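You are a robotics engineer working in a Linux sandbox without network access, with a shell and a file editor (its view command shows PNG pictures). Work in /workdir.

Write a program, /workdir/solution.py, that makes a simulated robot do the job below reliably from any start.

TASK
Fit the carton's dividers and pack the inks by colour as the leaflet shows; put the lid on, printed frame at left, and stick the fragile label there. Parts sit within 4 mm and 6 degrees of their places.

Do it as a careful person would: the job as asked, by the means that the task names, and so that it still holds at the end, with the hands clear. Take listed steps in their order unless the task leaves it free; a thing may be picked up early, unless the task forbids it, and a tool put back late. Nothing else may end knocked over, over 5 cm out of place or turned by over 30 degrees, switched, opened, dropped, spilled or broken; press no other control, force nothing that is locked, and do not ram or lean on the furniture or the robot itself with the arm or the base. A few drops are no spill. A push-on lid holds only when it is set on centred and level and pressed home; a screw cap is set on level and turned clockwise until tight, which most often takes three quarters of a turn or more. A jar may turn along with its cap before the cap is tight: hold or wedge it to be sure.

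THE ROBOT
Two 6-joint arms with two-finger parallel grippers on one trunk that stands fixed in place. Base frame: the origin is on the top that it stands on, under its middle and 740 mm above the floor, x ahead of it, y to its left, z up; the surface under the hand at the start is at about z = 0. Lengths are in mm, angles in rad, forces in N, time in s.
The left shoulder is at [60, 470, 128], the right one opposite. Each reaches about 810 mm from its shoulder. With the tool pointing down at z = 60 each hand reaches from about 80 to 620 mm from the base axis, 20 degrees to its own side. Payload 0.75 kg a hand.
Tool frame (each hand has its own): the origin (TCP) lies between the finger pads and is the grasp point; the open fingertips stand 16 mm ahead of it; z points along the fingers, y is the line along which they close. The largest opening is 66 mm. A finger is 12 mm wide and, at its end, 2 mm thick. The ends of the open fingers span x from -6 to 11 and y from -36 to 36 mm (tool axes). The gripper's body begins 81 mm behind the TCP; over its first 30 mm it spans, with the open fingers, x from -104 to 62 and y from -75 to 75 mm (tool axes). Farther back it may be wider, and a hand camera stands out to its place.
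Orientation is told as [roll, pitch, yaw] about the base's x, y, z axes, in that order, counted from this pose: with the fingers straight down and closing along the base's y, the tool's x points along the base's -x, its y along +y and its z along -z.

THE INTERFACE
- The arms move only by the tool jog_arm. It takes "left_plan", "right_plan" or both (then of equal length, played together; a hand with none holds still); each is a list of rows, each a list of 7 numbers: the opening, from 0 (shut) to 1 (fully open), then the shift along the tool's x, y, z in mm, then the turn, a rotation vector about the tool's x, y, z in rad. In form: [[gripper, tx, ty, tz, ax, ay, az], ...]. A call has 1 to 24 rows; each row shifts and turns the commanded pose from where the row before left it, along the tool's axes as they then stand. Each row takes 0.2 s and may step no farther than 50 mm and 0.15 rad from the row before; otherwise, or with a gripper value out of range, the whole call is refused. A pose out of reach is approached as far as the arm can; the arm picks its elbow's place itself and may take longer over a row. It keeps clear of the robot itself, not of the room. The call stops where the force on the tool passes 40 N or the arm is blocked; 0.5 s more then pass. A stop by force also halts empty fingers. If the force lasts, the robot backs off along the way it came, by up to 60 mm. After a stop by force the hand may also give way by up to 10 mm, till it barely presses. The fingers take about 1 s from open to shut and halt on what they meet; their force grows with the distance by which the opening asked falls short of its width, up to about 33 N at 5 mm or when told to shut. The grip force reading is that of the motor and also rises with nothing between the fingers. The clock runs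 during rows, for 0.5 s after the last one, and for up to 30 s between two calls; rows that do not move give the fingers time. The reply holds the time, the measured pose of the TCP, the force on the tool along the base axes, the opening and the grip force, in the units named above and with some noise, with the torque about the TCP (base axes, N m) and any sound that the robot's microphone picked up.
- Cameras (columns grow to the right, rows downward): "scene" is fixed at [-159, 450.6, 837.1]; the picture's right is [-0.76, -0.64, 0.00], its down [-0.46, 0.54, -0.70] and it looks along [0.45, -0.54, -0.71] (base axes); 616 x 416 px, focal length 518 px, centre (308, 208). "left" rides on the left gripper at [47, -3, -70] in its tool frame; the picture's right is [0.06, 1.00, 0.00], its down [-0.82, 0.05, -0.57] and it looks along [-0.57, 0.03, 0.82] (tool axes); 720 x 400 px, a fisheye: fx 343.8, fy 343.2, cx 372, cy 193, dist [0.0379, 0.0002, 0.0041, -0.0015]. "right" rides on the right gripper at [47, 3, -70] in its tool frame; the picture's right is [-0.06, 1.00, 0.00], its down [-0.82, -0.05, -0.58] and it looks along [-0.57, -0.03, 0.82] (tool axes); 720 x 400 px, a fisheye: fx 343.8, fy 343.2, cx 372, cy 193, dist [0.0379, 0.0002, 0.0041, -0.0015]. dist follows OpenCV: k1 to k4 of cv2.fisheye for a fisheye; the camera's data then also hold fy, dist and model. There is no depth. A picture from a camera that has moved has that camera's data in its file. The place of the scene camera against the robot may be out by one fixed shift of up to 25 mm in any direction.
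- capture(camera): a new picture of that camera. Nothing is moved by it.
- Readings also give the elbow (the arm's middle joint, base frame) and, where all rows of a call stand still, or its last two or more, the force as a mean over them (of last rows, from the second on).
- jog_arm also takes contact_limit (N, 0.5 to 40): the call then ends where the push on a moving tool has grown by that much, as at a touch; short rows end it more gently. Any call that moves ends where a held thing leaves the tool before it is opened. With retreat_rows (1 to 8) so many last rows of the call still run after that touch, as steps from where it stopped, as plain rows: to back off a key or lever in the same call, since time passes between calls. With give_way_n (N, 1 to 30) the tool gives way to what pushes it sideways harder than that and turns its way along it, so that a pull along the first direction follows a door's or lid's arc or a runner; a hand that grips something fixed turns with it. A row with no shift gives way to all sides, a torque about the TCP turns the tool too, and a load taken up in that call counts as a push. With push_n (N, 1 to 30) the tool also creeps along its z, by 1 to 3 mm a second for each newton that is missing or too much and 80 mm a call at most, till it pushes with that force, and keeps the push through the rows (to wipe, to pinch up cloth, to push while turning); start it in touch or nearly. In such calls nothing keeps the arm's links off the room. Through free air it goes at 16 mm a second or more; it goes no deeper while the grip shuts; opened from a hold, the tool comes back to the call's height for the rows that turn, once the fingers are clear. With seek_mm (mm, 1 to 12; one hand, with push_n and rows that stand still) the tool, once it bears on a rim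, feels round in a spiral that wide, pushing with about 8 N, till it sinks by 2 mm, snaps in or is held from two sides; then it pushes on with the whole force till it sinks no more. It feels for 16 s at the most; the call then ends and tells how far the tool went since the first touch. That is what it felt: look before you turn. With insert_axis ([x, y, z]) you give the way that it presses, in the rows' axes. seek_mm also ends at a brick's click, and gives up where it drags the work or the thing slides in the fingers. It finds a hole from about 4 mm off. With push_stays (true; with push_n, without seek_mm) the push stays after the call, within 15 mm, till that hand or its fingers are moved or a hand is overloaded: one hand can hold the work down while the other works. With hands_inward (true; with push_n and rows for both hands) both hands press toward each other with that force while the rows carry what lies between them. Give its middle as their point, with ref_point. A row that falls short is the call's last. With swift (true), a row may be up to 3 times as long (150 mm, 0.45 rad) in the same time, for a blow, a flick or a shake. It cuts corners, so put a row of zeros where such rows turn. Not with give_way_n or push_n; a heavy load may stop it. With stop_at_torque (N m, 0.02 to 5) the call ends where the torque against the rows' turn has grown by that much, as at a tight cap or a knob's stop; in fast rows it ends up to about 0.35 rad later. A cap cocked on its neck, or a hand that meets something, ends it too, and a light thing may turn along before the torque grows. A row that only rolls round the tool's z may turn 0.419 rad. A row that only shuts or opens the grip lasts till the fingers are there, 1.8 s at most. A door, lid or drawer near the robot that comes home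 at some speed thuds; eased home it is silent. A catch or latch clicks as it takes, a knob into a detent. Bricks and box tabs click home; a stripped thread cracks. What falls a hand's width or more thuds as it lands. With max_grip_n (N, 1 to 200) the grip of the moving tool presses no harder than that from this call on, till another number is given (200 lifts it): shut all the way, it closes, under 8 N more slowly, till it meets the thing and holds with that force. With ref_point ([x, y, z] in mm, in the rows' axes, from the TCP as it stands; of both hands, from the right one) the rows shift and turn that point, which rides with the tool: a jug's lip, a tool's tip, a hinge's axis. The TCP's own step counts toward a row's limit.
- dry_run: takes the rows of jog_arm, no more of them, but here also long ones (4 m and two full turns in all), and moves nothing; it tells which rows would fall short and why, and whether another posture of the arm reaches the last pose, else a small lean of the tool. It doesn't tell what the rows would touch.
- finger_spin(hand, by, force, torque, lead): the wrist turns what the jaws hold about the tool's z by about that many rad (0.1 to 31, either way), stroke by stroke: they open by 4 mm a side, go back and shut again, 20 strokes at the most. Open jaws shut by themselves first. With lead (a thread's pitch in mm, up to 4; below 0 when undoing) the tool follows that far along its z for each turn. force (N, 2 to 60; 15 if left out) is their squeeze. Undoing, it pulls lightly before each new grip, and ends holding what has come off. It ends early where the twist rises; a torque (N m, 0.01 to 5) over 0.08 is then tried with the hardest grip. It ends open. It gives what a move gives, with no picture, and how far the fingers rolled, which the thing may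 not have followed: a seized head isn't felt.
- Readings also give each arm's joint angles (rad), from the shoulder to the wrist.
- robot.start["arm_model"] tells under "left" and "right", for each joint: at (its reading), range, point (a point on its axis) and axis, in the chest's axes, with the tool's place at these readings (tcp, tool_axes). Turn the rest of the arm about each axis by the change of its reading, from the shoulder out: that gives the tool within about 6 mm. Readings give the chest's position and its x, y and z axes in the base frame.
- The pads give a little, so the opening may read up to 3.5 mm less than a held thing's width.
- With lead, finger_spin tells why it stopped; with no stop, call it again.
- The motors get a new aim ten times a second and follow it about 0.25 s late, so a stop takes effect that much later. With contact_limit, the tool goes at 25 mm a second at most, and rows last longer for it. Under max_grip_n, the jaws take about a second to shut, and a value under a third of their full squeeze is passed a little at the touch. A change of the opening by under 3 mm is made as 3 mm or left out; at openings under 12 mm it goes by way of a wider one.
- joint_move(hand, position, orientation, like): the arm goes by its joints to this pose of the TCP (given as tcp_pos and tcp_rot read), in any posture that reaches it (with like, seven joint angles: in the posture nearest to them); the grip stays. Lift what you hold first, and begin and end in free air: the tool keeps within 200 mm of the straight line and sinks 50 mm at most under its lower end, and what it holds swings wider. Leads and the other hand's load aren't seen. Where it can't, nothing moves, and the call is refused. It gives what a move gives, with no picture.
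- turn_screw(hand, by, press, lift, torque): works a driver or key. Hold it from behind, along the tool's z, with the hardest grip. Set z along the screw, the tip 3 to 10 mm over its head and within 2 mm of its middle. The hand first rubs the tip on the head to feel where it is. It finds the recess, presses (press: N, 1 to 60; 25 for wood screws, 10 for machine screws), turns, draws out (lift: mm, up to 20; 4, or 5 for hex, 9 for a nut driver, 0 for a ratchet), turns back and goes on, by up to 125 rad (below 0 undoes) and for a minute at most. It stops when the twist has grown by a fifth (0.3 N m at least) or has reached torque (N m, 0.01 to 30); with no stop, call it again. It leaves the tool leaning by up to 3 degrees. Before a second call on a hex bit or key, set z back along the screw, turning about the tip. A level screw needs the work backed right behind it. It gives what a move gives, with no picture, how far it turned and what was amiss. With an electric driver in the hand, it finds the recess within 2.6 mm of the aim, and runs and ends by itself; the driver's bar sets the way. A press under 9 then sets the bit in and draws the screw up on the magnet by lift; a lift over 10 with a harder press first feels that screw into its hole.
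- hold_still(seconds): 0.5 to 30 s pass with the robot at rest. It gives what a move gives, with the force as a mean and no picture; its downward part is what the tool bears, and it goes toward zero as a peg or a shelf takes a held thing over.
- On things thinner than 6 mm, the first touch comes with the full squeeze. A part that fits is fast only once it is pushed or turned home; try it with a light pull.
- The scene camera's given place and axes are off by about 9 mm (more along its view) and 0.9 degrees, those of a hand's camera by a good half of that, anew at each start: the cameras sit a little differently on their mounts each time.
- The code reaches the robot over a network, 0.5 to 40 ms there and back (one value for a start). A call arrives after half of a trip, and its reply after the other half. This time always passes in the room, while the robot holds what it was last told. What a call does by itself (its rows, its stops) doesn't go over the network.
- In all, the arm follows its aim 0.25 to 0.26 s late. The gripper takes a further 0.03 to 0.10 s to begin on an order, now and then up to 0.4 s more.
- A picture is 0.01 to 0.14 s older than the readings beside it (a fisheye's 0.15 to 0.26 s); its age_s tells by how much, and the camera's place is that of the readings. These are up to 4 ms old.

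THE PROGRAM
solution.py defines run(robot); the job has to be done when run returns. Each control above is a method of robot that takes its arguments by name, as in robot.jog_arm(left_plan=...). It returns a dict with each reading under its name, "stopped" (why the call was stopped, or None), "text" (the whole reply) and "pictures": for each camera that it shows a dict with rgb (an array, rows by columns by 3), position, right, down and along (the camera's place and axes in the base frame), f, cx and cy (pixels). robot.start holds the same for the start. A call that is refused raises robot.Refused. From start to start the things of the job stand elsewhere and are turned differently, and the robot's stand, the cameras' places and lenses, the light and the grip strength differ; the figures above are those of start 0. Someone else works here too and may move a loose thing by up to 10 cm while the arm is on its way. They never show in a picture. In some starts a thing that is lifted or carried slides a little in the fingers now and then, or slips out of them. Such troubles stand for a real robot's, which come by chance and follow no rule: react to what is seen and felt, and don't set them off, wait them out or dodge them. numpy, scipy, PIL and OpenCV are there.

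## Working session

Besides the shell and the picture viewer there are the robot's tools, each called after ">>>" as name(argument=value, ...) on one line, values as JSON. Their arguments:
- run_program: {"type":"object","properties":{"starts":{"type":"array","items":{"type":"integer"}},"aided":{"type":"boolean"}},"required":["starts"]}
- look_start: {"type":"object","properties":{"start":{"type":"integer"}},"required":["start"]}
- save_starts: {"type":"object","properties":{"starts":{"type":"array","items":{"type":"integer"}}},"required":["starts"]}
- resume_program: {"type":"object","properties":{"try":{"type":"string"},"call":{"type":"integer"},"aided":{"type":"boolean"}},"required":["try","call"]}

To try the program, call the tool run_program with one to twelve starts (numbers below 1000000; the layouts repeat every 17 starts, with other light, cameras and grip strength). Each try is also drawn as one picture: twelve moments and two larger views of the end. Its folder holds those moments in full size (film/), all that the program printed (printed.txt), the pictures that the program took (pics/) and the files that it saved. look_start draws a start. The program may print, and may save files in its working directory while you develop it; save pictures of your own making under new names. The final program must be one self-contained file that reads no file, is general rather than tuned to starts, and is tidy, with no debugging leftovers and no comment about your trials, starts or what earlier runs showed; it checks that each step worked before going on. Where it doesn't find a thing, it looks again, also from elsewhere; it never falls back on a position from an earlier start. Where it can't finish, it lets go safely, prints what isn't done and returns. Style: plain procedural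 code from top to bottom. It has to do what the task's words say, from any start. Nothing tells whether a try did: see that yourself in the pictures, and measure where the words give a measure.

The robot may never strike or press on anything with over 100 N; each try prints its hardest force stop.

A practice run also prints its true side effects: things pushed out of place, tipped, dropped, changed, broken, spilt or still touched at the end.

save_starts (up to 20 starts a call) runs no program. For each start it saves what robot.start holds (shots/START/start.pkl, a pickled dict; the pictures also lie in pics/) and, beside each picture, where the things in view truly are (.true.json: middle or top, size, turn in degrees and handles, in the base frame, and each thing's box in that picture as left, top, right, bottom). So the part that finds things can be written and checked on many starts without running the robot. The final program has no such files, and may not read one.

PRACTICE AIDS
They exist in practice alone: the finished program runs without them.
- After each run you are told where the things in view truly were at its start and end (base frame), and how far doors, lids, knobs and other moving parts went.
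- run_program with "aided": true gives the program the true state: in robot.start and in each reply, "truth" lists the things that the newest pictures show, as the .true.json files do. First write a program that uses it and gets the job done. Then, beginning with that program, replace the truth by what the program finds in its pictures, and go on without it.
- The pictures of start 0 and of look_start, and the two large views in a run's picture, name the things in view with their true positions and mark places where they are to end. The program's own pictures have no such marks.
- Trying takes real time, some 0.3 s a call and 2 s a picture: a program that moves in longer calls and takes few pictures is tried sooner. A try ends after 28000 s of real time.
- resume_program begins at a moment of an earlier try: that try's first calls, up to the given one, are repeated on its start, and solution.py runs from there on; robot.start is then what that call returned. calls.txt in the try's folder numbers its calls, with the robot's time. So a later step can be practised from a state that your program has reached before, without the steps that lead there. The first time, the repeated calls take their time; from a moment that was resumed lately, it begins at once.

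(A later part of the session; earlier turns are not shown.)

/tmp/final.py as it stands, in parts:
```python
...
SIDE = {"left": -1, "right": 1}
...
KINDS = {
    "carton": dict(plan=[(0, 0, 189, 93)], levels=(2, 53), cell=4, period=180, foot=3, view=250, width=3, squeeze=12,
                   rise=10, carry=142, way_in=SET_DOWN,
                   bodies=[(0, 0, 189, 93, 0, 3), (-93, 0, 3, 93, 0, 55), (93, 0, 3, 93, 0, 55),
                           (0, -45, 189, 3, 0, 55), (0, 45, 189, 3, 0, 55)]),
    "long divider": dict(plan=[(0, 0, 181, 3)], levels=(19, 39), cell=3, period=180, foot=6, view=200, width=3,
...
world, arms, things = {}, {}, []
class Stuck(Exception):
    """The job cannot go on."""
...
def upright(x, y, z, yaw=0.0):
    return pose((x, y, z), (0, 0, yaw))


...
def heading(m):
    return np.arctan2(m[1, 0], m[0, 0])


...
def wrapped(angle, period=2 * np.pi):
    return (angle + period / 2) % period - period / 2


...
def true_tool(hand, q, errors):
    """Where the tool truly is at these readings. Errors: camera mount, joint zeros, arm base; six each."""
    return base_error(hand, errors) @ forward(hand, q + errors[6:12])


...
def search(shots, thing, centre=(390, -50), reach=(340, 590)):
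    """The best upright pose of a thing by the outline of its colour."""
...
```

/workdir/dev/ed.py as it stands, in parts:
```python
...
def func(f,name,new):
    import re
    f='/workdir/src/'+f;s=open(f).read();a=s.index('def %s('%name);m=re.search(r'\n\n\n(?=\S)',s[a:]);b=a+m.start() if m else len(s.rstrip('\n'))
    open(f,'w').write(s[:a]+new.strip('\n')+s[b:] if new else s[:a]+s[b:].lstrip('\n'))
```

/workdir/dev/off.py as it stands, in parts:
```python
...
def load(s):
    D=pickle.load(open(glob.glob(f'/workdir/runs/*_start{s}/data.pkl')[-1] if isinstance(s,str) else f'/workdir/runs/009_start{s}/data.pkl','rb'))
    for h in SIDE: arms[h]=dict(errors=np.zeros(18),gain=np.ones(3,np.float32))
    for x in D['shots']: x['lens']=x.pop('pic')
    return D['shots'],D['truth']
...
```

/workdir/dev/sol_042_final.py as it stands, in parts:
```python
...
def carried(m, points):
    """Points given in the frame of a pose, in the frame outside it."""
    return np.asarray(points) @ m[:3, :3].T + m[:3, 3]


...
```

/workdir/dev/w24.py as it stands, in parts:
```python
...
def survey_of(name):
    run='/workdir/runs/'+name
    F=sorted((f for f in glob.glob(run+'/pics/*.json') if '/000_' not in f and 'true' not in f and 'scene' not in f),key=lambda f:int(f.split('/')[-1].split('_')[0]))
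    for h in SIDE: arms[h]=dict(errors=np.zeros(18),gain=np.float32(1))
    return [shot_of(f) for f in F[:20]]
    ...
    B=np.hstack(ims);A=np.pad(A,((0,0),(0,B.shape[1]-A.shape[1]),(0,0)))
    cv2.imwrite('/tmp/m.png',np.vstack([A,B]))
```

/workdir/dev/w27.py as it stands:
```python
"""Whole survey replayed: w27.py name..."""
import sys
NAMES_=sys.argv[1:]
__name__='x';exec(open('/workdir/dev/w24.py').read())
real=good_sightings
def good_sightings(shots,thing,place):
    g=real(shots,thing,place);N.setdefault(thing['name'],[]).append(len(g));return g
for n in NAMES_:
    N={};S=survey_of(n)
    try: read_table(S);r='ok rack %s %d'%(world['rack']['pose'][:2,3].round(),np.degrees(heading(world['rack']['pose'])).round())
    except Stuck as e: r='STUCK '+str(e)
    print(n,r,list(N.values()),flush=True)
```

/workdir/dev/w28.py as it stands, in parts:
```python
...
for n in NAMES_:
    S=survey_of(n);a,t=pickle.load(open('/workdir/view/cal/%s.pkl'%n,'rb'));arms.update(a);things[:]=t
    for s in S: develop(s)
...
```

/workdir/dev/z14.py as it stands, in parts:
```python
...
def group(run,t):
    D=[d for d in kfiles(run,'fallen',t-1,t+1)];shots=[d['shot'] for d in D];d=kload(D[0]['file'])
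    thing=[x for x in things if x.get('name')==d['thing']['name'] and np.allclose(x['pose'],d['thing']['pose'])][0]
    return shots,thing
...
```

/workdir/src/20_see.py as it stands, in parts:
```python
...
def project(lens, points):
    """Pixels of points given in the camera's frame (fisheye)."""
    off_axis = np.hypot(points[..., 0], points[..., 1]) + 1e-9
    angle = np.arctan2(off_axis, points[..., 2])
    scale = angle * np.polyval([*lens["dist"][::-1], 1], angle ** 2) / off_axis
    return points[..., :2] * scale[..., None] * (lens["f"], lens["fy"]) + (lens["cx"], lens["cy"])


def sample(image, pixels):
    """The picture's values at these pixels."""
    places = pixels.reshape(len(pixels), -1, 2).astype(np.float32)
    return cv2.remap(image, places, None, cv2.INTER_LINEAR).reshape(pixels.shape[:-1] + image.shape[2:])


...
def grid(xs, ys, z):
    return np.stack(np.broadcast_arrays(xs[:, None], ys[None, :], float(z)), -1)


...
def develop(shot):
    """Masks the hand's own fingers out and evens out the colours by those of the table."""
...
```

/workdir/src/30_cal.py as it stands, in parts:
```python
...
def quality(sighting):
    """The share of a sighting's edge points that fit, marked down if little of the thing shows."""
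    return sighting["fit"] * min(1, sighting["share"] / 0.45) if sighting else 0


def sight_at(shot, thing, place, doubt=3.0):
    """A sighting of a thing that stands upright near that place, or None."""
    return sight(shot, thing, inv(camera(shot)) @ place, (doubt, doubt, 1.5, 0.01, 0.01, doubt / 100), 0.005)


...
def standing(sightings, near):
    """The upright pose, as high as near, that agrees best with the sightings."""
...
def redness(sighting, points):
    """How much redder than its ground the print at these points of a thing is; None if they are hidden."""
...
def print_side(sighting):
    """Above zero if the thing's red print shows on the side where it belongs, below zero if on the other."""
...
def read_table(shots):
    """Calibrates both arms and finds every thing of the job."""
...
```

```bash
cd /workdir && cat > dev/w29.py <<'E'
"""Bottle tries in a survey: w29.py name..."""
import sys
NAMES_=sys.argv[1:]
__name__='x';exec(open('/workdir/dev/w24.py').read())
real=good_sightings
def good_sightings(shots,thing,place,*a):
    g=real(shots,thing,place,*a)
    if thing['kind']=='bottle':
        q=sorted((quality(sight_at(s,thing,place,5)) for s in shots),reverse=True)
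        N.setdefault(thing['name'],[]).append((len(g),place[:2,3].tolist(),standing(g,place)[:2,3].round().tolist() if g else None,np.round(q[:8],2).tolist()))
    return g
for n in NAMES_:
    N={};S=survey_of(n);read_table(S)
    for k,v in N.items():
        if len(v)>2:
            for x in v: print(n,k,*x,flush=True)
E
export OMP_NUM_THREADS=1 OPENBLAS_NUM_THREADS=1
(timeout 560 python3 dev/w29.py 042_start115 042_start105 042_start107 > /tmp/a.txt & timeout 560 python3 dev/w29.py 039_start98 042_start113 038_start84 > /tmp/b.txt; wait); cat /tmp/a.txt /tmp/b.txt | cut -c1-170
```

```text
042_start115 green ink 4 [102.5, -345.0] [103.0, -346.0] [1.0, 1.0, 0.93, 0.93, 0.0, 0.0, 0.0, 0.0]
042_start115 green ink 3 [252.5, -550.0] [252.0, -553.0] [1.0, 1.0, 1.0, 0.8, 0.77, 0.62, 0.0, 0.0]
042_start115 green ink 3 [97.5, -367.5] [103.0, -346.0] [1.0, 1.0, 0.93, 0.0, 0.0, 0.0, 0.0, 0.0]
042_start115 green ink 0 [145.0, 485.0] None [0.33, 0.0, 0.0, 0.0, 0.0, 0.0, 0.0, 0.0]
042_start105 red ink 7 [270.0, -520.0] [271.0, -519.0] [1.0, 1.0, 1.0, 1.0, 1.0, 1.0, 1.0, 0.0]
042_start105 red ink 0 [600.0, -82.5] None [0.6, 0.57, 0.57, 0.53, 0.5, 0.45, 0.33, 0.27]
042_start105 red ink 3 [490.0, -435.0] [492.0, -436.0] [1.0, 1.0, 1.0, 0.73, 0.0, 0.0, 0.0, 0.0]
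042_start105 red ink 0 [335.0, 437.5] None [0.63, 0.63, 0.47, 0.4, 0.27, 0.13, 0.04, 0.0]
042_start107 red ink 10 [320.0, -397.5] [320.0, -396.0] [1.0, 1.0, 1.0, 1.0, 1.0, 1.0, 1.0, 1.0]
042_start107 red ink 3 [467.5, -535.0] [470.0, -537.0] [1.0, 1.0, 1.0, 0.38, 0.0, 0.0, 0.0, 0.0]
042_start107 red ink 0 [597.5, -172.5] None [0.69, 0.63, 0.57, 0.47, 0.43, 0.31, 0.27, 0.23]
042_start107 red ink 0 [340.0, 387.5] None [0.63, 0.6, 0.6, 0.4, 0.33, 0.15, 0.0, 0.0]
039_start98 green ink 7 [252.5, -552.5] [252.0, -553.0] [1.0, 1.0, 1.0, 1.0, 1.0, 1.0, 0.92, 0.0]
039_start98 green ink 3 [102.5, -345.0] [103.0, -345.0] [1.0, 1.0, 1.0, 0.0, 0.0, 0.0, 0.0, 0.0]
039_start98 green ink 3 [97.5, -365.0] [103.0, -346.0] [1.0, 1.0, 1.0, 0.0, 0.0, 0.0, 0.0, 0.0]
039_start98 green ink 0 [67.5, -552.5] None [0.0, 0.0, 0.0, 0.0, 0.0, 0.0, 0.0, 0.0]
042_start113 red ink 0 [605.0, 5.0] None [0.67, 0.57, 0.57, 0.53, 0.43, 0.43, 0.37, 0.0]
042_start113 red ink 9 [180.0, -335.0] [179.0, -334.0] [1.0, 1.0, 1.0, 1.0, 1.0, 1.0, 1.0, 1.0]
042_start113 red ink 11 [482.5, -177.5] [481.0, -178.0] [1.0, 1.0, 1.0, 1.0, 1.0, 1.0, 1.0, 1.0]
038_start84 red ink 9 [297.5, -345.0] [299.0, -344.0] [1.0, 1.0, 1.0, 1.0, 1.0, 1.0, 1.0, 1.0]
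038_start84 red ink 0 [552.5, 5.0] None [0.6, 0.53, 0.53, 0.53, 0.53, 0.47, 0.4, 0.3]
038_start84 red ink 5 [105.0, 12.5] [105.0, 13.0] [1.0, 1.0, 1.0, 1.0, 1.0, 0.0, 0.0, 0.0]
```

```bash
cd /workdir && cp solution.py /tmp/before.py && cat > /tmp/e5.py <<'E'
exec(open('/workdir/dev/ed.py').read())
func('30_cal.py','add_things','''
def add_things(kind, colour, count, shots):
    """Enters the things of a kind that the pictures show best, each only once, and gives their sightings. By its
    colour the rack looks much the same both ways round, so its edges decide. The white lid's edges are faint."""
    known, tried = len(things), []
    turns = [np.eye(4)] + [upright(0, KINDS["rack"]["plan"][-1][1], 0, np.pi)] * (kind == "rack")
    while len(tried) < count + 2 and sum(len(seen) > 3 for _, seen in tried) < count:
        thing = {"kind": kind, "colour": colour, "name": colour + " ink" if kind == "bottle" else kind}
        guesses = search(shots, thing) @ turns
        sightings = [good_sightings(shots, thing, guess, 0.8 if kind == "lid" else 0.85) for guess in guesses]
        guess, seen = max(zip(guesses, sightings), key=lambda pair: len(pair[1]))
        thing["pose"] = standing(seen, guess)
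        if any(norm((thing["pose"] - other["pose"])[:2, 3]) < 30 for other, other_seen in tried if other_seen):
            thing["pose"], seen = guess, []
        tried.append((thing, seen))
        things.append(thing)
    world.setdefault("dbg", []).append([len(t[1]) for t in tried])
    best = [(thing, seen) for thing, seen in sorted(tried, key=lambda pair: -len(pair[1]))[:count] if seen]
    things[known:] = [thing for thing, _ in best]
    if len(best) < count:
        raise Stuck("not found: " + tried[0][0]["name"])
    return [sighting for _, seen in best for sighting in seen]
''')
func('30_cal.py','good_sightings','''
def good_sightings(shots, thing, place, least=0.85):
    return [sighting for sighting in (sight_at(shot, thing, place, 5) for shot in shots) if quality(sighting) > least]
''')
E
python3 /tmp/e5.py; python3 dev/final.py | tail -2
cat > dev/w30.py <<'E'
"""Whole survey replayed with two programs, differences: w30.py name..."""
import sys
NAMES_=sys.argv[1:]
__name__='x';exec(open('/workdir/dev/w24.py').read())
old={};exec(open('/tmp/before.py').read(),old)
for n in NAMES_:
    S=survey_of(n)
    for h in SIDE: old['arms'][h]=dict(errors=np.zeros(18),gain=np.float32(1))
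    old['read_table']([dict(s) for s in S])
    votes=[];real=print_round
    def spy(place,g): votes.append(round(float(sum(map(print_side,g))),1));return real(place,g)
    print_round=spy;read_table(S);print_round=real
    d=[min(norm((t['pose']-o['pose'])[:3,3]) for o in old['things'] if o['kind']==t['kind'] and o.get('colour')==t.get('colour')) for t in things]
    B=np.array([t['pose'][:2,3] for t in things if t['kind']=='bottle']);near=np.sort(norm(B[:,None]-B,axis=2).ravel())[8]
    q=np.array([-1.2,.3,1.4,0,1.5,0])
    tool=[norm((true_tool(h,q*[-SIDE[h],1,1,1,1,1],arms[h]['errors'])-true_tool(h,q*[-SIDE[h],1,1,1,1,1],old['arms'][h]['errors']))[:3,3]) for h in SIDE]
    print(n,'things moved %.1f'%max(d),'lid turn %.1f'%np.degrees(wrapped(heading(world['lid']['pose'])-heading(old['world']['lid']['pose']))),'tools',np.round(tool,1),'votes',votes,'closest bottles %.0f'%near,flush=True)
E
export OMP_NUM_THREADS=1 OPENBLAS_NUM_THREADS=1
A=$(cd runs; ls -d 042_* | tr '\n' ' '); B=$(cd runs; ls -d 039_* | tr '\n' ' ')
(timeout 570 python3 dev/w30.py $A > /tmp/a.txt 2>&1 & timeout 570 python3 dev/w30.py $B > /tmp/b.txt 2>&1; wait); cat /tmp/a.txt /tmp/b.txt
```

```text
unused top: set()
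1637 lines; longer than 120: 0 max 120
042_start104 things moved 0.2 lid turn 0.0 tools [0.3 0. ] votes [-3.0, -10.0] closest bottles 71
042_start105 things moved 0.3 lid turn 0.0 tools [0. 0.] votes [-6.0, -11.0] closest bottles 102
042_start106 things moved 0.0 lid turn 0.0 tools [0. 0.] votes [-6.0, -5.0] closest bottles 106
042_start107 things moved 0.2 lid turn 0.0 tools [0.1 0.2] votes [-5.0, 10.6] closest bottles 76
042_start108 things moved 0.0 lid turn 0.0 tools [0. 0.] votes [-1.0, -9.0] closest bottles 65
042_start109 things moved 0.0 lid turn 0.0 tools [0. 0.] votes [4.0, 6.0] closest bottles 88
042_start110 things moved 0.1 lid turn 0.0 tools [0. 0.] votes [-5.0, -8.0] closest bottles 73
042_start111 things moved 0.0 lid turn 0.0 tools [0. 0.] votes [-7.0, -5.0] closest bottles 68
042_start112 things moved 0.0 lid turn 0.0 tools [0. 0.] votes [-7.0, -7.0] closest bottles 72
042_start113 things moved 0.0 lid turn 0.0 tools [0. 0.] votes [-6.0, 7.0] closest bottles 88
042_start114 things moved 0.0 lid turn 0.0 tools [0. 0.] votes [-6.0, 4.0] closest bottles 68
042_start115 things moved 0.1 lid turn -0.0 tools [0.1 0.1] votes [1.0, -10.0] closest bottles 76
039_start100 things moved 0.1 lid turn 0.0 tools [0.1 0.1] votes [6.0, -5.9] closest bottles 59
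039_start101 things moved 0.7 lid turn -0.1 tools [0.2 0.1] votes [7.0, 5.0] closest bottles 82
039_start102 things moved 0.2 lid turn 0.0 tools [0. 0.] votes [-7.0, -6.0] closest bottles 84
039_start103 things moved 0.3 lid turn -0.0 tools [0.1 0.1] votes [7.0, 4.0] closest bottles 79
039_start92 things moved 0.0 lid turn 0.0 tools [0. 0.] votes [5.0, 6.7] closest bottles 88
039_start93 things moved 0.0 lid turn 0.0 tools [0. 0.] votes [-4.5, -7.0] closest bottles 73
039_start94 things moved 0.3 lid turn 0.0 tools [0. 0.] votes [-6.0, -5.4] closest bottles 68
039_start95 things moved 0.0 lid turn 0.0 tools [0. 0.] votes [-7.0, -6.3] closest bottles 72
039_start96 things moved 0.0 lid turn 0.0 tools [0. 0.] votes [-4.9, 8.0] closest bottles 88
039_start97 things moved 0.6 lid turn 0.1 tools [0. 0.] votes [-6.0, 6.0] closest bottles 68
039_start98 things moved 0.0 lid turn 0.0 tools [0. 0.] votes [2.0, -12.0] closest bottles 76
039_start99 things moved 0.0 lid turn 0.0 tools [0. 0.] votes [3.0, -6.0] closest bottles 70
```

```bash
cd /workdir && cat > dev/w31.py <<'E'
"""Carton print votes: w31.py name..."""
import sys
NAMES_=sys.argv[1:]
__name__='x';exec(open('/workdir/dev/w24.py').read())
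rows=[]
for n in NAMES_:
    S=survey_of(n);a,t=pickle.load(open('/workdir/view/cal/%s.pkl'%n,'rb'));arms.update(a);things[:]=t
    for s in S: develop(s)
    C=things[-1];out=[];ims=[]
    for g in good_sightings(S,C,C['pose']):
        points, o = grid(np.arange(-84, 80, 1.5), np.arange(6, 30, 1.5), -46.5)[..., [0, 2, 1]], np.array([0, -1, 0])
        eye=inv(g['seen_as'])[:3,3]
        for sign in(1,-1):
            turn=np.array([sign,sign,1]);line=eye-points.mean((0,1))*turn;c=line@(o*turn)/norm(line);red=redness(g,points*turn)
            if c>.2:
                out.append('%+d:%.2f:%s'%(sign,c,'hid' if red is None else '%.3f'%red))
                P=grid(np.arange(-95,95,.7),np.arange(55,0,-.7),-46.5)[...,[0,2,1]].transpose(1,0,2)
                im=sample(g['shot']['image'],project(g['shot']['lens'],carried(g['seen_as'],P*turn))).clip(0,255).astype(np.uint8).copy();cv2.putText(im,out[-1],(2,12),0,.4,(255,255,255),1);ims.append(im)
    print(n,out,flush=True)
    ims=(ims+[ims[0]*0]*10)[:10];rows+=[np.hstack(ims[:5]),np.hstack(ims[5:])]
cv2.imwrite('/tmp/m.png',np.vstack(rows)[...,::-1])
E
python3 dev/w31.py 042_start108 042_start115 039_start98 039_start99 042_start104
```

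```text
042_start108 ['-1:0.33:hid', '-1:0.26:hid', '+1:0.31:hid', '-1:0.29:0.211', '+1:0.26:hid']
042_start115 ['-1:0.37:hid', '-1:0.51:0.037', '-1:0.38:hid']
039_start98 ['-1:0.37:hid', '-1:0.39:0.017', '-1:0.52:0.016', '-1:0.42:hid', '+1:0.20:hid']
039_start99 ['-1:0.33:hid', '-1:0.32:0.024', '+1:0.34:0.230', '-1:0.35:0.038']
042_start104 ['-1:0.76:hid', '-1:0.58:hid', '-1:0.62:hid', '+1:0.28:hid', '-1:0.43:0.222', '-1:0.40:0.209', '+1:0.47:0.020', '+1:0.65:hid', '+1:0.49:hid']
```

View /tmp/m.png

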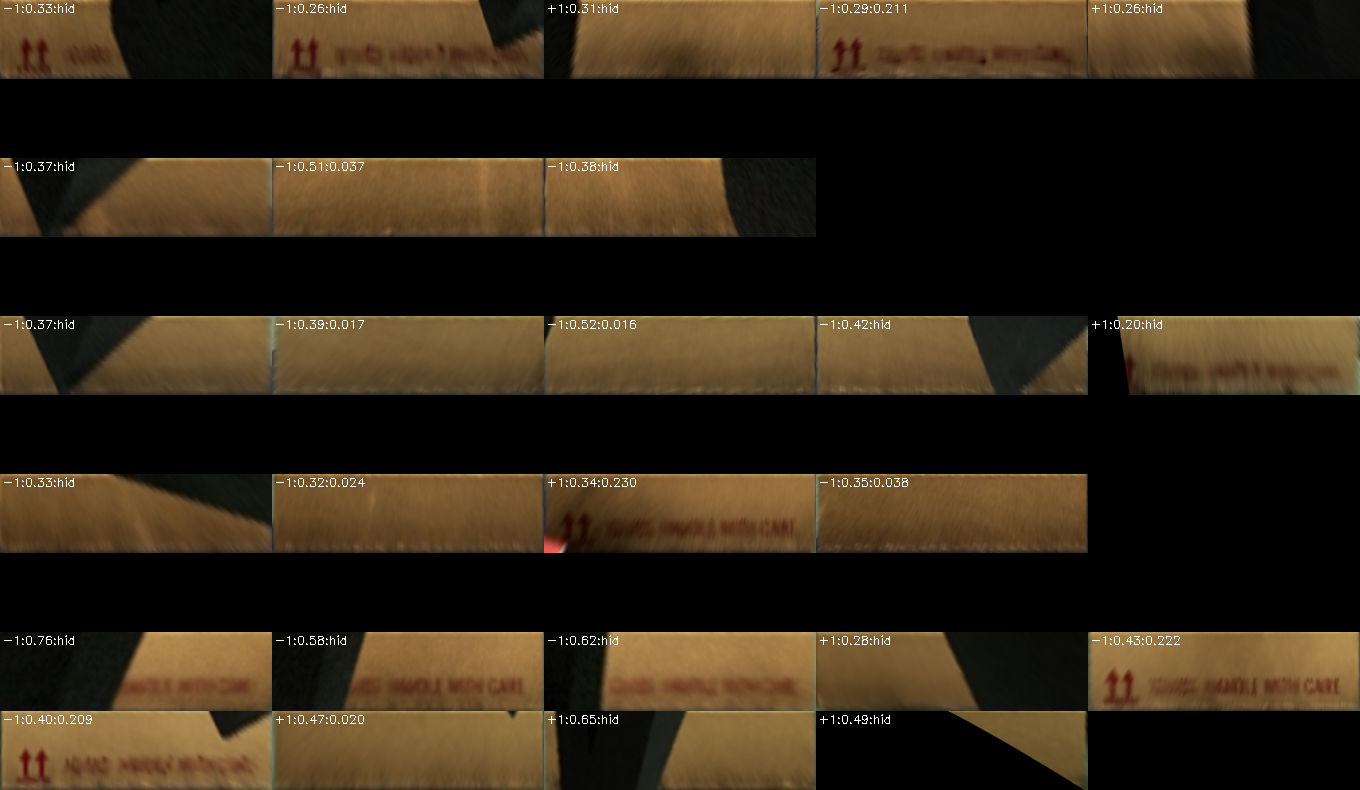

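```bash
cd /workdir && cat > /tmp/e6.py <<'E'
exec(open('/workdir/dev/ed.py').read())
func('30_cal.py','redness','''
def redness(sighting, points):
    """How much redder than its ground the print at these points of a thing is; None if most of them are hidden."""
    shot = sighting["shot"]
    pixels = project(shot["lens"], carried(sighting["seen_as"], points))
    shows = sample(shot["free"], pixels) > 0.99
    if shows.mean() < 0.5:
        return None
    colours = sample(shot["image"], pixels)[shows] + 8
    return np.diff(np.percentile(np.log(colours[:, 0] / colours[:, 1]), [25, 90]))[0]
''')
func('30_cal.py','print_round','''
def print_round(place, sightings):
    """The pose of the carton or the lid, turned half round if its print shows on the wrong side."""
    vote = sum(map(print_side, sightings))
    log("      print", vote)
    if abs(vote) < 0.9:
        raise Stuck("not found: the print on the " + sightings[0]["thing"]["name"])
    return place @ upright(0, 0, 0, np.pi * (vote < 0))
''')
E
python3 /tmp/e6.py; python3 dev/final.py | tail -2
cat > dev/w32.py <<'E'
"""Print votes for carton and lid: w32.py name..."""
import sys
NAMES_=sys.argv[1:]
__name__='x';exec(open('/workdir/dev/w24.py').read())
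for n in NAMES_:
    S=survey_of(n);a,t=pickle.load(open('/workdir/view/cal/%s.pkl'%n,'rb'));arms.update(a);things[:]=t
    for s in S: develop(s)
    C=things[-1];v=np.array([print_side(g) for g in good_sightings(S,C,C['pose'])])
    w=np.array([print_side(g) for g in add_things('lid','white',1,S)])
    f=lambda v:'%5.1f (against %.1f)'%(abs(v.sum()),abs(v[v*v.sum()<0].sum()))
    print(n[4:],f(v),f(w),flush=True)
E
export OMP_NUM_THREADS=1 OPENBLAS_NUM_THREADS=1
A=$(cd runs; ls -d 031_* 032_* 036_* | tr '\n' ' '); B=$(cd runs; ls -d 038_* 039_* 042_* | tr '\n' ' ')
(timeout 570 python3 dev/w32.py $A > /tmp/a.txt 2>&1 & timeout 570 python3 dev/w32.py $B > /tmp/b.txt 2>&1; wait); paste /tmp/a.txt /tmp/b.txt
```

```text
unused top: set()
1641 lines; longer than 120: 0 max 120
start22   5.7 (against 0.0)  13.0 (against 0.0)	start80   7.0 (against 0.0)   5.0 (against 0.0)
start30   4.0 (against 0.0)  12.0 (against 0.0)	start81   2.0 (against 0.0)  13.6 (against 0.0)
start33   9.0 (against 0.0)   7.4 (against 0.0)	start82   5.0 (against 0.0)   7.0 (against 0.0)
start35   7.0 (against 0.0)   7.0 (against 0.0)	start83   5.8 (against 1.0)   6.3 (against 0.0)
start36   8.0 (against 0.0)  11.0 (against 0.0)	start84   8.0 (against 0.0)  10.0 (against 0.0)
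start37   7.0 (against 0.0)   7.4 (against 0.0)	start85  10.0 (against 0.0)   5.0 (against 0.0)
start38   7.0 (against 0.0)   6.6 (against 0.0)	start86   4.9 (against 0.0)   6.0 (against 0.0)
start39   6.7 (against 0.0)  13.3 (against 0.0)	start87   7.0 (against 0.0)  14.0 (against 0.0)
start40   5.0 (against 0.0)   6.0 (against 0.0)	start88   6.0 (against 0.0)   9.9 (against 0.0)
start42   4.5 (against 0.0)   9.0 (against 0.0)	start89   7.0 (against 0.0)   6.6 (against 0.0)
start47   4.0 (against 0.0)  14.0 (against 0.0)	start90   7.0 (against 0.0)  12.1 (against 0.0)
start50   8.0 (against 0.0)   9.0 (against 0.0)	start91   5.0 (against 0.0)   9.0 (against 0.0)
start41   5.0 (against 0.0)   6.9 (against 0.0)	start100   8.0 (against 1.0)   5.9 (against 0.0)
start43   9.0 (against 0.0)   5.0 (against 0.0)	start101   7.0 (against 0.0)   8.0 (against 0.0)
start44  11.0 (against 0.0)   7.0 (against 0.0)	start102   9.0 (against 0.0)   7.7 (against 0.0)
start45   8.0 (against 0.0)   8.0 (against 0.0)	start103   7.0 (against 0.0)   5.0 (against 0.0)
start46   7.0 (against 0.0)   5.0 (against 0.0)	start92   6.0 (against 0.0)   6.6 (against 0.0)
start48   5.0 (against 0.0)   4.5 (against 0.0)	start93   5.5 (against 0.0)   8.0 (against 0.0)
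start49   8.0 (against 1.0)   7.6 (against 0.0)	start94   7.0 (against 0.0)   5.4 (against 0.0)
start52   7.0 (against 0.0)   6.0 (against 0.0)	start95  10.0 (against 0.0)   6.3 (against 0.0)
start56   6.7 (against 0.0)  13.0 (against 0.0)	start96   6.9 (against 0.0)   8.0 (against 0.0)
start59   6.0 (against 0.0)   8.0 (against 0.0)	start97   7.0 (against 0.0)   7.0 (against 0.0)
start64   5.0 (against 0.0)  13.0 (against 0.0)	start98   5.0 (against 0.0)  14.0 (against 0.0)
start67   8.0 (against 0.0)   5.0 (against 0.0)	start99   4.0 (against 0.0)   8.0 (against 0.0)
start68   9.0 (against 0.0)   9.0 (against 0.0)	start104   6.0 (against 0.0)  12.0 (against 0.0)
start69   7.0 (against 0.0)   5.0 (against 0.0)	start105   7.0 (against 0.0)  14.0 (against 0.0)
start70   7.0 (against 0.0)  12.0 (against 0.0)	start106   6.0 (against 0.0)   5.0 (against 0.0)
start71   6.0 (against 0.0)  11.0 (against 0.0)	start107   6.0 (against 0.0)  13.6 (against 0.0)
start72   6.0 (against 0.0)   7.0 (against 0.0)	start108   4.0 (against 0.0)   9.0 (against 0.0)
start73   6.0 (against 0.0)  15.0 (against 0.0)	start109   6.0 (against 0.0)   6.0 (against 0.0)
start74   4.0 (against 0.0)   9.0 (against 0.0)	start110   5.0 (against 0.0)   8.0 (against 0.0)
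start75   6.0 (against 0.0)   6.0 (against 0.0)	start111   7.0 (against 0.0)   5.8 (against 0.0)
start76   5.2 (against 0.0)   8.0 (against 0.0)	start112  11.0 (against 0.0)   7.0 (against 0.0)
start77   9.0 (against 0.0)   5.0 (against 0.0)	start113   8.0 (against 0.0)   9.0 (against 0.0)
start78   9.0 (against 0.0)   6.9 (against 0.0)	start114   7.0 (against 0.0)   4.0 (against 0.0)
start79   5.8 (against 0.0)  10.0 (against 0.0)	start115   3.0 (against 0.0)  10.0 (against 0.0)
```

```bash
cd /workdir; python3 dev/v6.py 042 106,270,-26,-92; python3 - <<'E'
import glob,re,collections,numpy as np
Q=collections.defaultdict(list)
for f in sorted(glob.glob('runs/03[268]_start*/log.txt')):
    L=open(f).read().split('\n');held=None;last=None
    for i,l in enumerate(L):
        m=re.search(r' take (.*?) (left|right) mark',l)
        if m: held=last=m.group(1).replace('red ','').replace('green ','').replace('blue ','').replace('yellow ','')
        if 'lower end' in l or 'SLIPPED' in l or 'laid' in l: held=None
        if 'BLOCKED' in l: held=last
        t=(f.split('/')[1],l[:5].strip())
        m=re.search(r'refresh (.*?) ([\d.]+) ([\d.]+) moved',l)
        if m: Q['refresh '+re.sub(r'\w+ ink','ink',m.group(1))+(' under '+held if held else '')].append((float(m.group(3)),)+t)
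        m=re.search(r"hover (.*?) \('([\d.]+) ",l)
        if m: Q['hover '+re.sub(r'\w+ ink','ink',m.group(1))].append((float(m.group(2)),)+t)
        m=re.search(r'seated ([\d.]+)',l)
        if m: Q['seated '+str(last)].append((float(m.group(1)),)+t)
for k,v in sorted(Q.items()):
    q=np.array([x[0] for x in v]);print('%-36s'%k,len(q),np.percentile(q,[0,2,10,50]).round(2),[x for x in sorted(v)[:3] if x[0]<.66])
E
```

```text
106 pic 493 caps 8 offsets [1.3 1.1 0.6 1.9 1.9 0.7 1.8 1.1]
hover carton                         37 [0.   0.61 0.96 1.  ] [(0.0, '038_start91', '121')]
hover ink                            293 [0.6  0.87 0.93 1.  ] [(0.6, '038_start81', '583')]
hover label                          34 [0.99 1.   1.   1.  ] []
hover lid                            45 [0.05 0.12 0.64 0.77] [(0.05, '038_start81', '764'), (0.13, '036_start78', '711'), (0.16, '032_start64', '686')]
hover long divider                   36 [0.81 0.82 0.94 1.  ] []
hover short divider                  108 [0.88 0.92 0.96 1.  ] []
refresh carton                       665 [0.78 0.81 0.83 0.96] []
refresh carton under ink             290 [0.71 0.73 0.76 0.85] []
refresh carton under lid             35 [0.51 0.52 0.59 0.66] [(0.51, '032_start46', '742'), (0.52, '032_start67', '692'), (0.54, '032_start56', '840')]
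refresh carton under long divider    43 [0.93 0.94 0.96 0.99] []
refresh carton under short divider   111 [0.56 0.65 0.73 0.93] [(0.56, '032_start59', '210'), (0.64, '032_start43', '226'), (0.65, '036_start71', '219')]
refresh ink                          308 [0.   0.38 0.97 1.  ] [(0.0, '032_start44', '542'), (0.22, '032_start45', '402'), (0.26, '032_start45', '415')]
refresh ink under short divider      1 [1. 1. 1. 1.] []
refresh label                        34 [1. 1. 1. 1.] []
refresh lid                          125 [0.27 0.52 0.86 0.92] [(0.27, '032_start41', '680'), (0.3, '032_start41', '689'), (0.49, '032_start41', '674')]
refresh lid under label              33 [0.49 0.51 0.54 0.72] [(0.49, '032_start48', '874'), (0.52, '038_start85', '789'), (0.53, '032_start49', '726')]
refresh long divider                 36 [0.88 0.89 0.94 1.  ] []
refresh short divider                108 [0.87 0.92 0.96 1.  ] []
seated ink                           311 [0.  0.  0.9 1. ] [(0.0, '032_start44', '378'), (0.0, '032_start45', '379'), (0.0, '032_start46', '388')]
seated label                         33 [1. 1. 1. 1.] []
seated lid                           34 [0.87 0.88 0.89 0.95] []
seated long divider                  36 [0.71 0.71 0.71 0.77] []
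seated short divider                 109 [0.58 0.58 0.62 0.75] [(0.58, '032_start52', '321'), (0.58, '032_start59', '300'), (0.58, '036_start68', '226')]
```

```bash
cd /workdir && python3 dev/mock.py 5 | cut -c1-200; python3 dev/z12.py 2>&1 | tail -3; python3 dev/final.py | tail -2; cp solution.py dev/sol_043_final.py; diff dev/sol_042_final.py solution.py; python3 dev/w27.py 042_start106 2>&1 | tail -3
```

```text
5 721s [] [l hand/carton lid -4@651 rub_down] [r hand/carton lid -4@610 stick_label]
NOTE askew blue ink bottle 5 fit 3.00 [ 161.27 -128.75   19.  ] tilt 9
NOTE askew red ink bottle 5 fit 3.00 [ 465.31 -528.17   19.  ] tilt 90
NOTE askew carton lid 5 fit 3.00 [532.31 140.32  42.26] tilt 17 yaw 15
unused top: set()
1641 lines; longer than 120: 0 max 120
42,44c42,45
< # Plan: rectangles (x, y, length, width) that show a thing's colour at the heights in levels. Bodies: blocks
< # (x, y, length, width, rounding, height) to keep clear of. Width: where the fingers take it. Rise: the first, straight
< # lift. Carry: the hand's height on the way. Way in: shifts along it, heights and tilts that lead into its seat.
---
> # Plan: rectangles (x, y, length, width) that show a thing's colour at the heights in levels. Margin: how far from other
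> # things it is looked for. Bodies: blocks (x, y, length, width, rounding, height) to keep clear of. Width: where the
> # fingers take it. Rise: the first, straight lift. Carry: the hand's height on the way. Way in: shifts along it, heights
> # and tilts that lead into its seat.
66c67
<                  period=360, foot=6, bodies=[(0, -57, 60, 145, 0, 15)]),
---
>                  period=360, foot=6, margin=15, bodies=[(0, -57, 60, 145, 0, 15)]),
521c522
<     untaken = gaps(grid(xs, ys, foot + kind["levels"][0]), apart_from(thing)) > 5
---
>     untaken = gaps(grid(xs, ys, foot + kind["levels"][0]), apart_from(thing)) > kind.get("margin", 5)
815,816c816,817
< def good_sightings(shots, thing, place):
<     return [sighting for sighting in (sight_at(shot, thing, place, 5) for shot in shots) if quality(sighting) > 0.85]
---
> def good_sightings(shots, thing, place, least=0.85):
>     return [sighting for sighting in (sight_at(shot, thing, place, 5) for shot in shots) if quality(sighting) > least]
861c862
<     """How much redder than its ground the print at these points of a thing is; None if they are hidden."""
---
>     """How much redder than its ground the print at these points of a thing is; None if most of them are hidden."""
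864c865,866
<     if np.mean(sample(shot["free"], pixels)) < 0.9:
---
>     shows = sample(shot["free"], pixels) > 0.99
>     if shows.mean() < 0.5:
866,867c868,869
<     colours = sample(shot["image"], pixels) + 8
<     return np.diff(np.percentile(np.log(colours[..., 0] / colours[..., 1]), [25, 90]))[0]
---
>     colours = sample(shot["image"], pixels)[shows] + 8
>     return np.diff(np.percentile(np.log(colours[:, 0] / colours[:, 1]), [25, 90]))[0]
888c890,893
<     return place @ upright(0, 0, 0, np.pi * (sum(map(print_side, sightings)) < 0))
---
>     vote = sum(map(print_side, sightings))
>     if abs(vote) < 0.9:
>         raise Stuck("not found: the print on the " + sightings[0]["thing"]["name"])
>     return place @ upright(0, 0, 0, np.pi * (vote < 0))
892c897,898
<     """Enters the things of a kind that the pictures show best, and gives their sightings."""
---
>     """Enters the things of a kind that the pictures show best, each only once, and gives their sightings. By its
>     colour the rack looks much the same both ways round, so its edges decide. The white lid's edges are faint."""
893a900
>     turns = [np.eye(4)] + [upright(0, KINDS["rack"]["plan"][-1][1], 0, np.pi)] * (kind == "rack")
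896,897c903,909
<         thing["pose"] = search(shots, thing)
<         tried.append((thing, good_sightings(shots, thing, thing["pose"])))
---
>         guesses = search(shots, thing) @ turns
>         sightings = [good_sightings(shots, thing, guess, 0.8 if kind == "lid" else 0.85) for guess in guesses]
>         guess, seen = max(zip(guesses, sightings), key=lambda pair: len(pair[1]))
>         thing["pose"] = standing(seen, guess)
>         if any(norm((thing["pose"] - other["pose"])[:2, 3]) < 30 for other, other_seen in tried if other_seen):
>             thing["pose"], seen = guess, []
>         tried.append((thing, seen))
903,904d914
<     for thing, seen in best:
<         thing["pose"] = standing(seen, thing["pose"])
  File "<string>", line 946, in read_table
  File "<string>", line 904, in add_things
TypeError: good_sightings() takes 3 positional arguments but 4 were given
```

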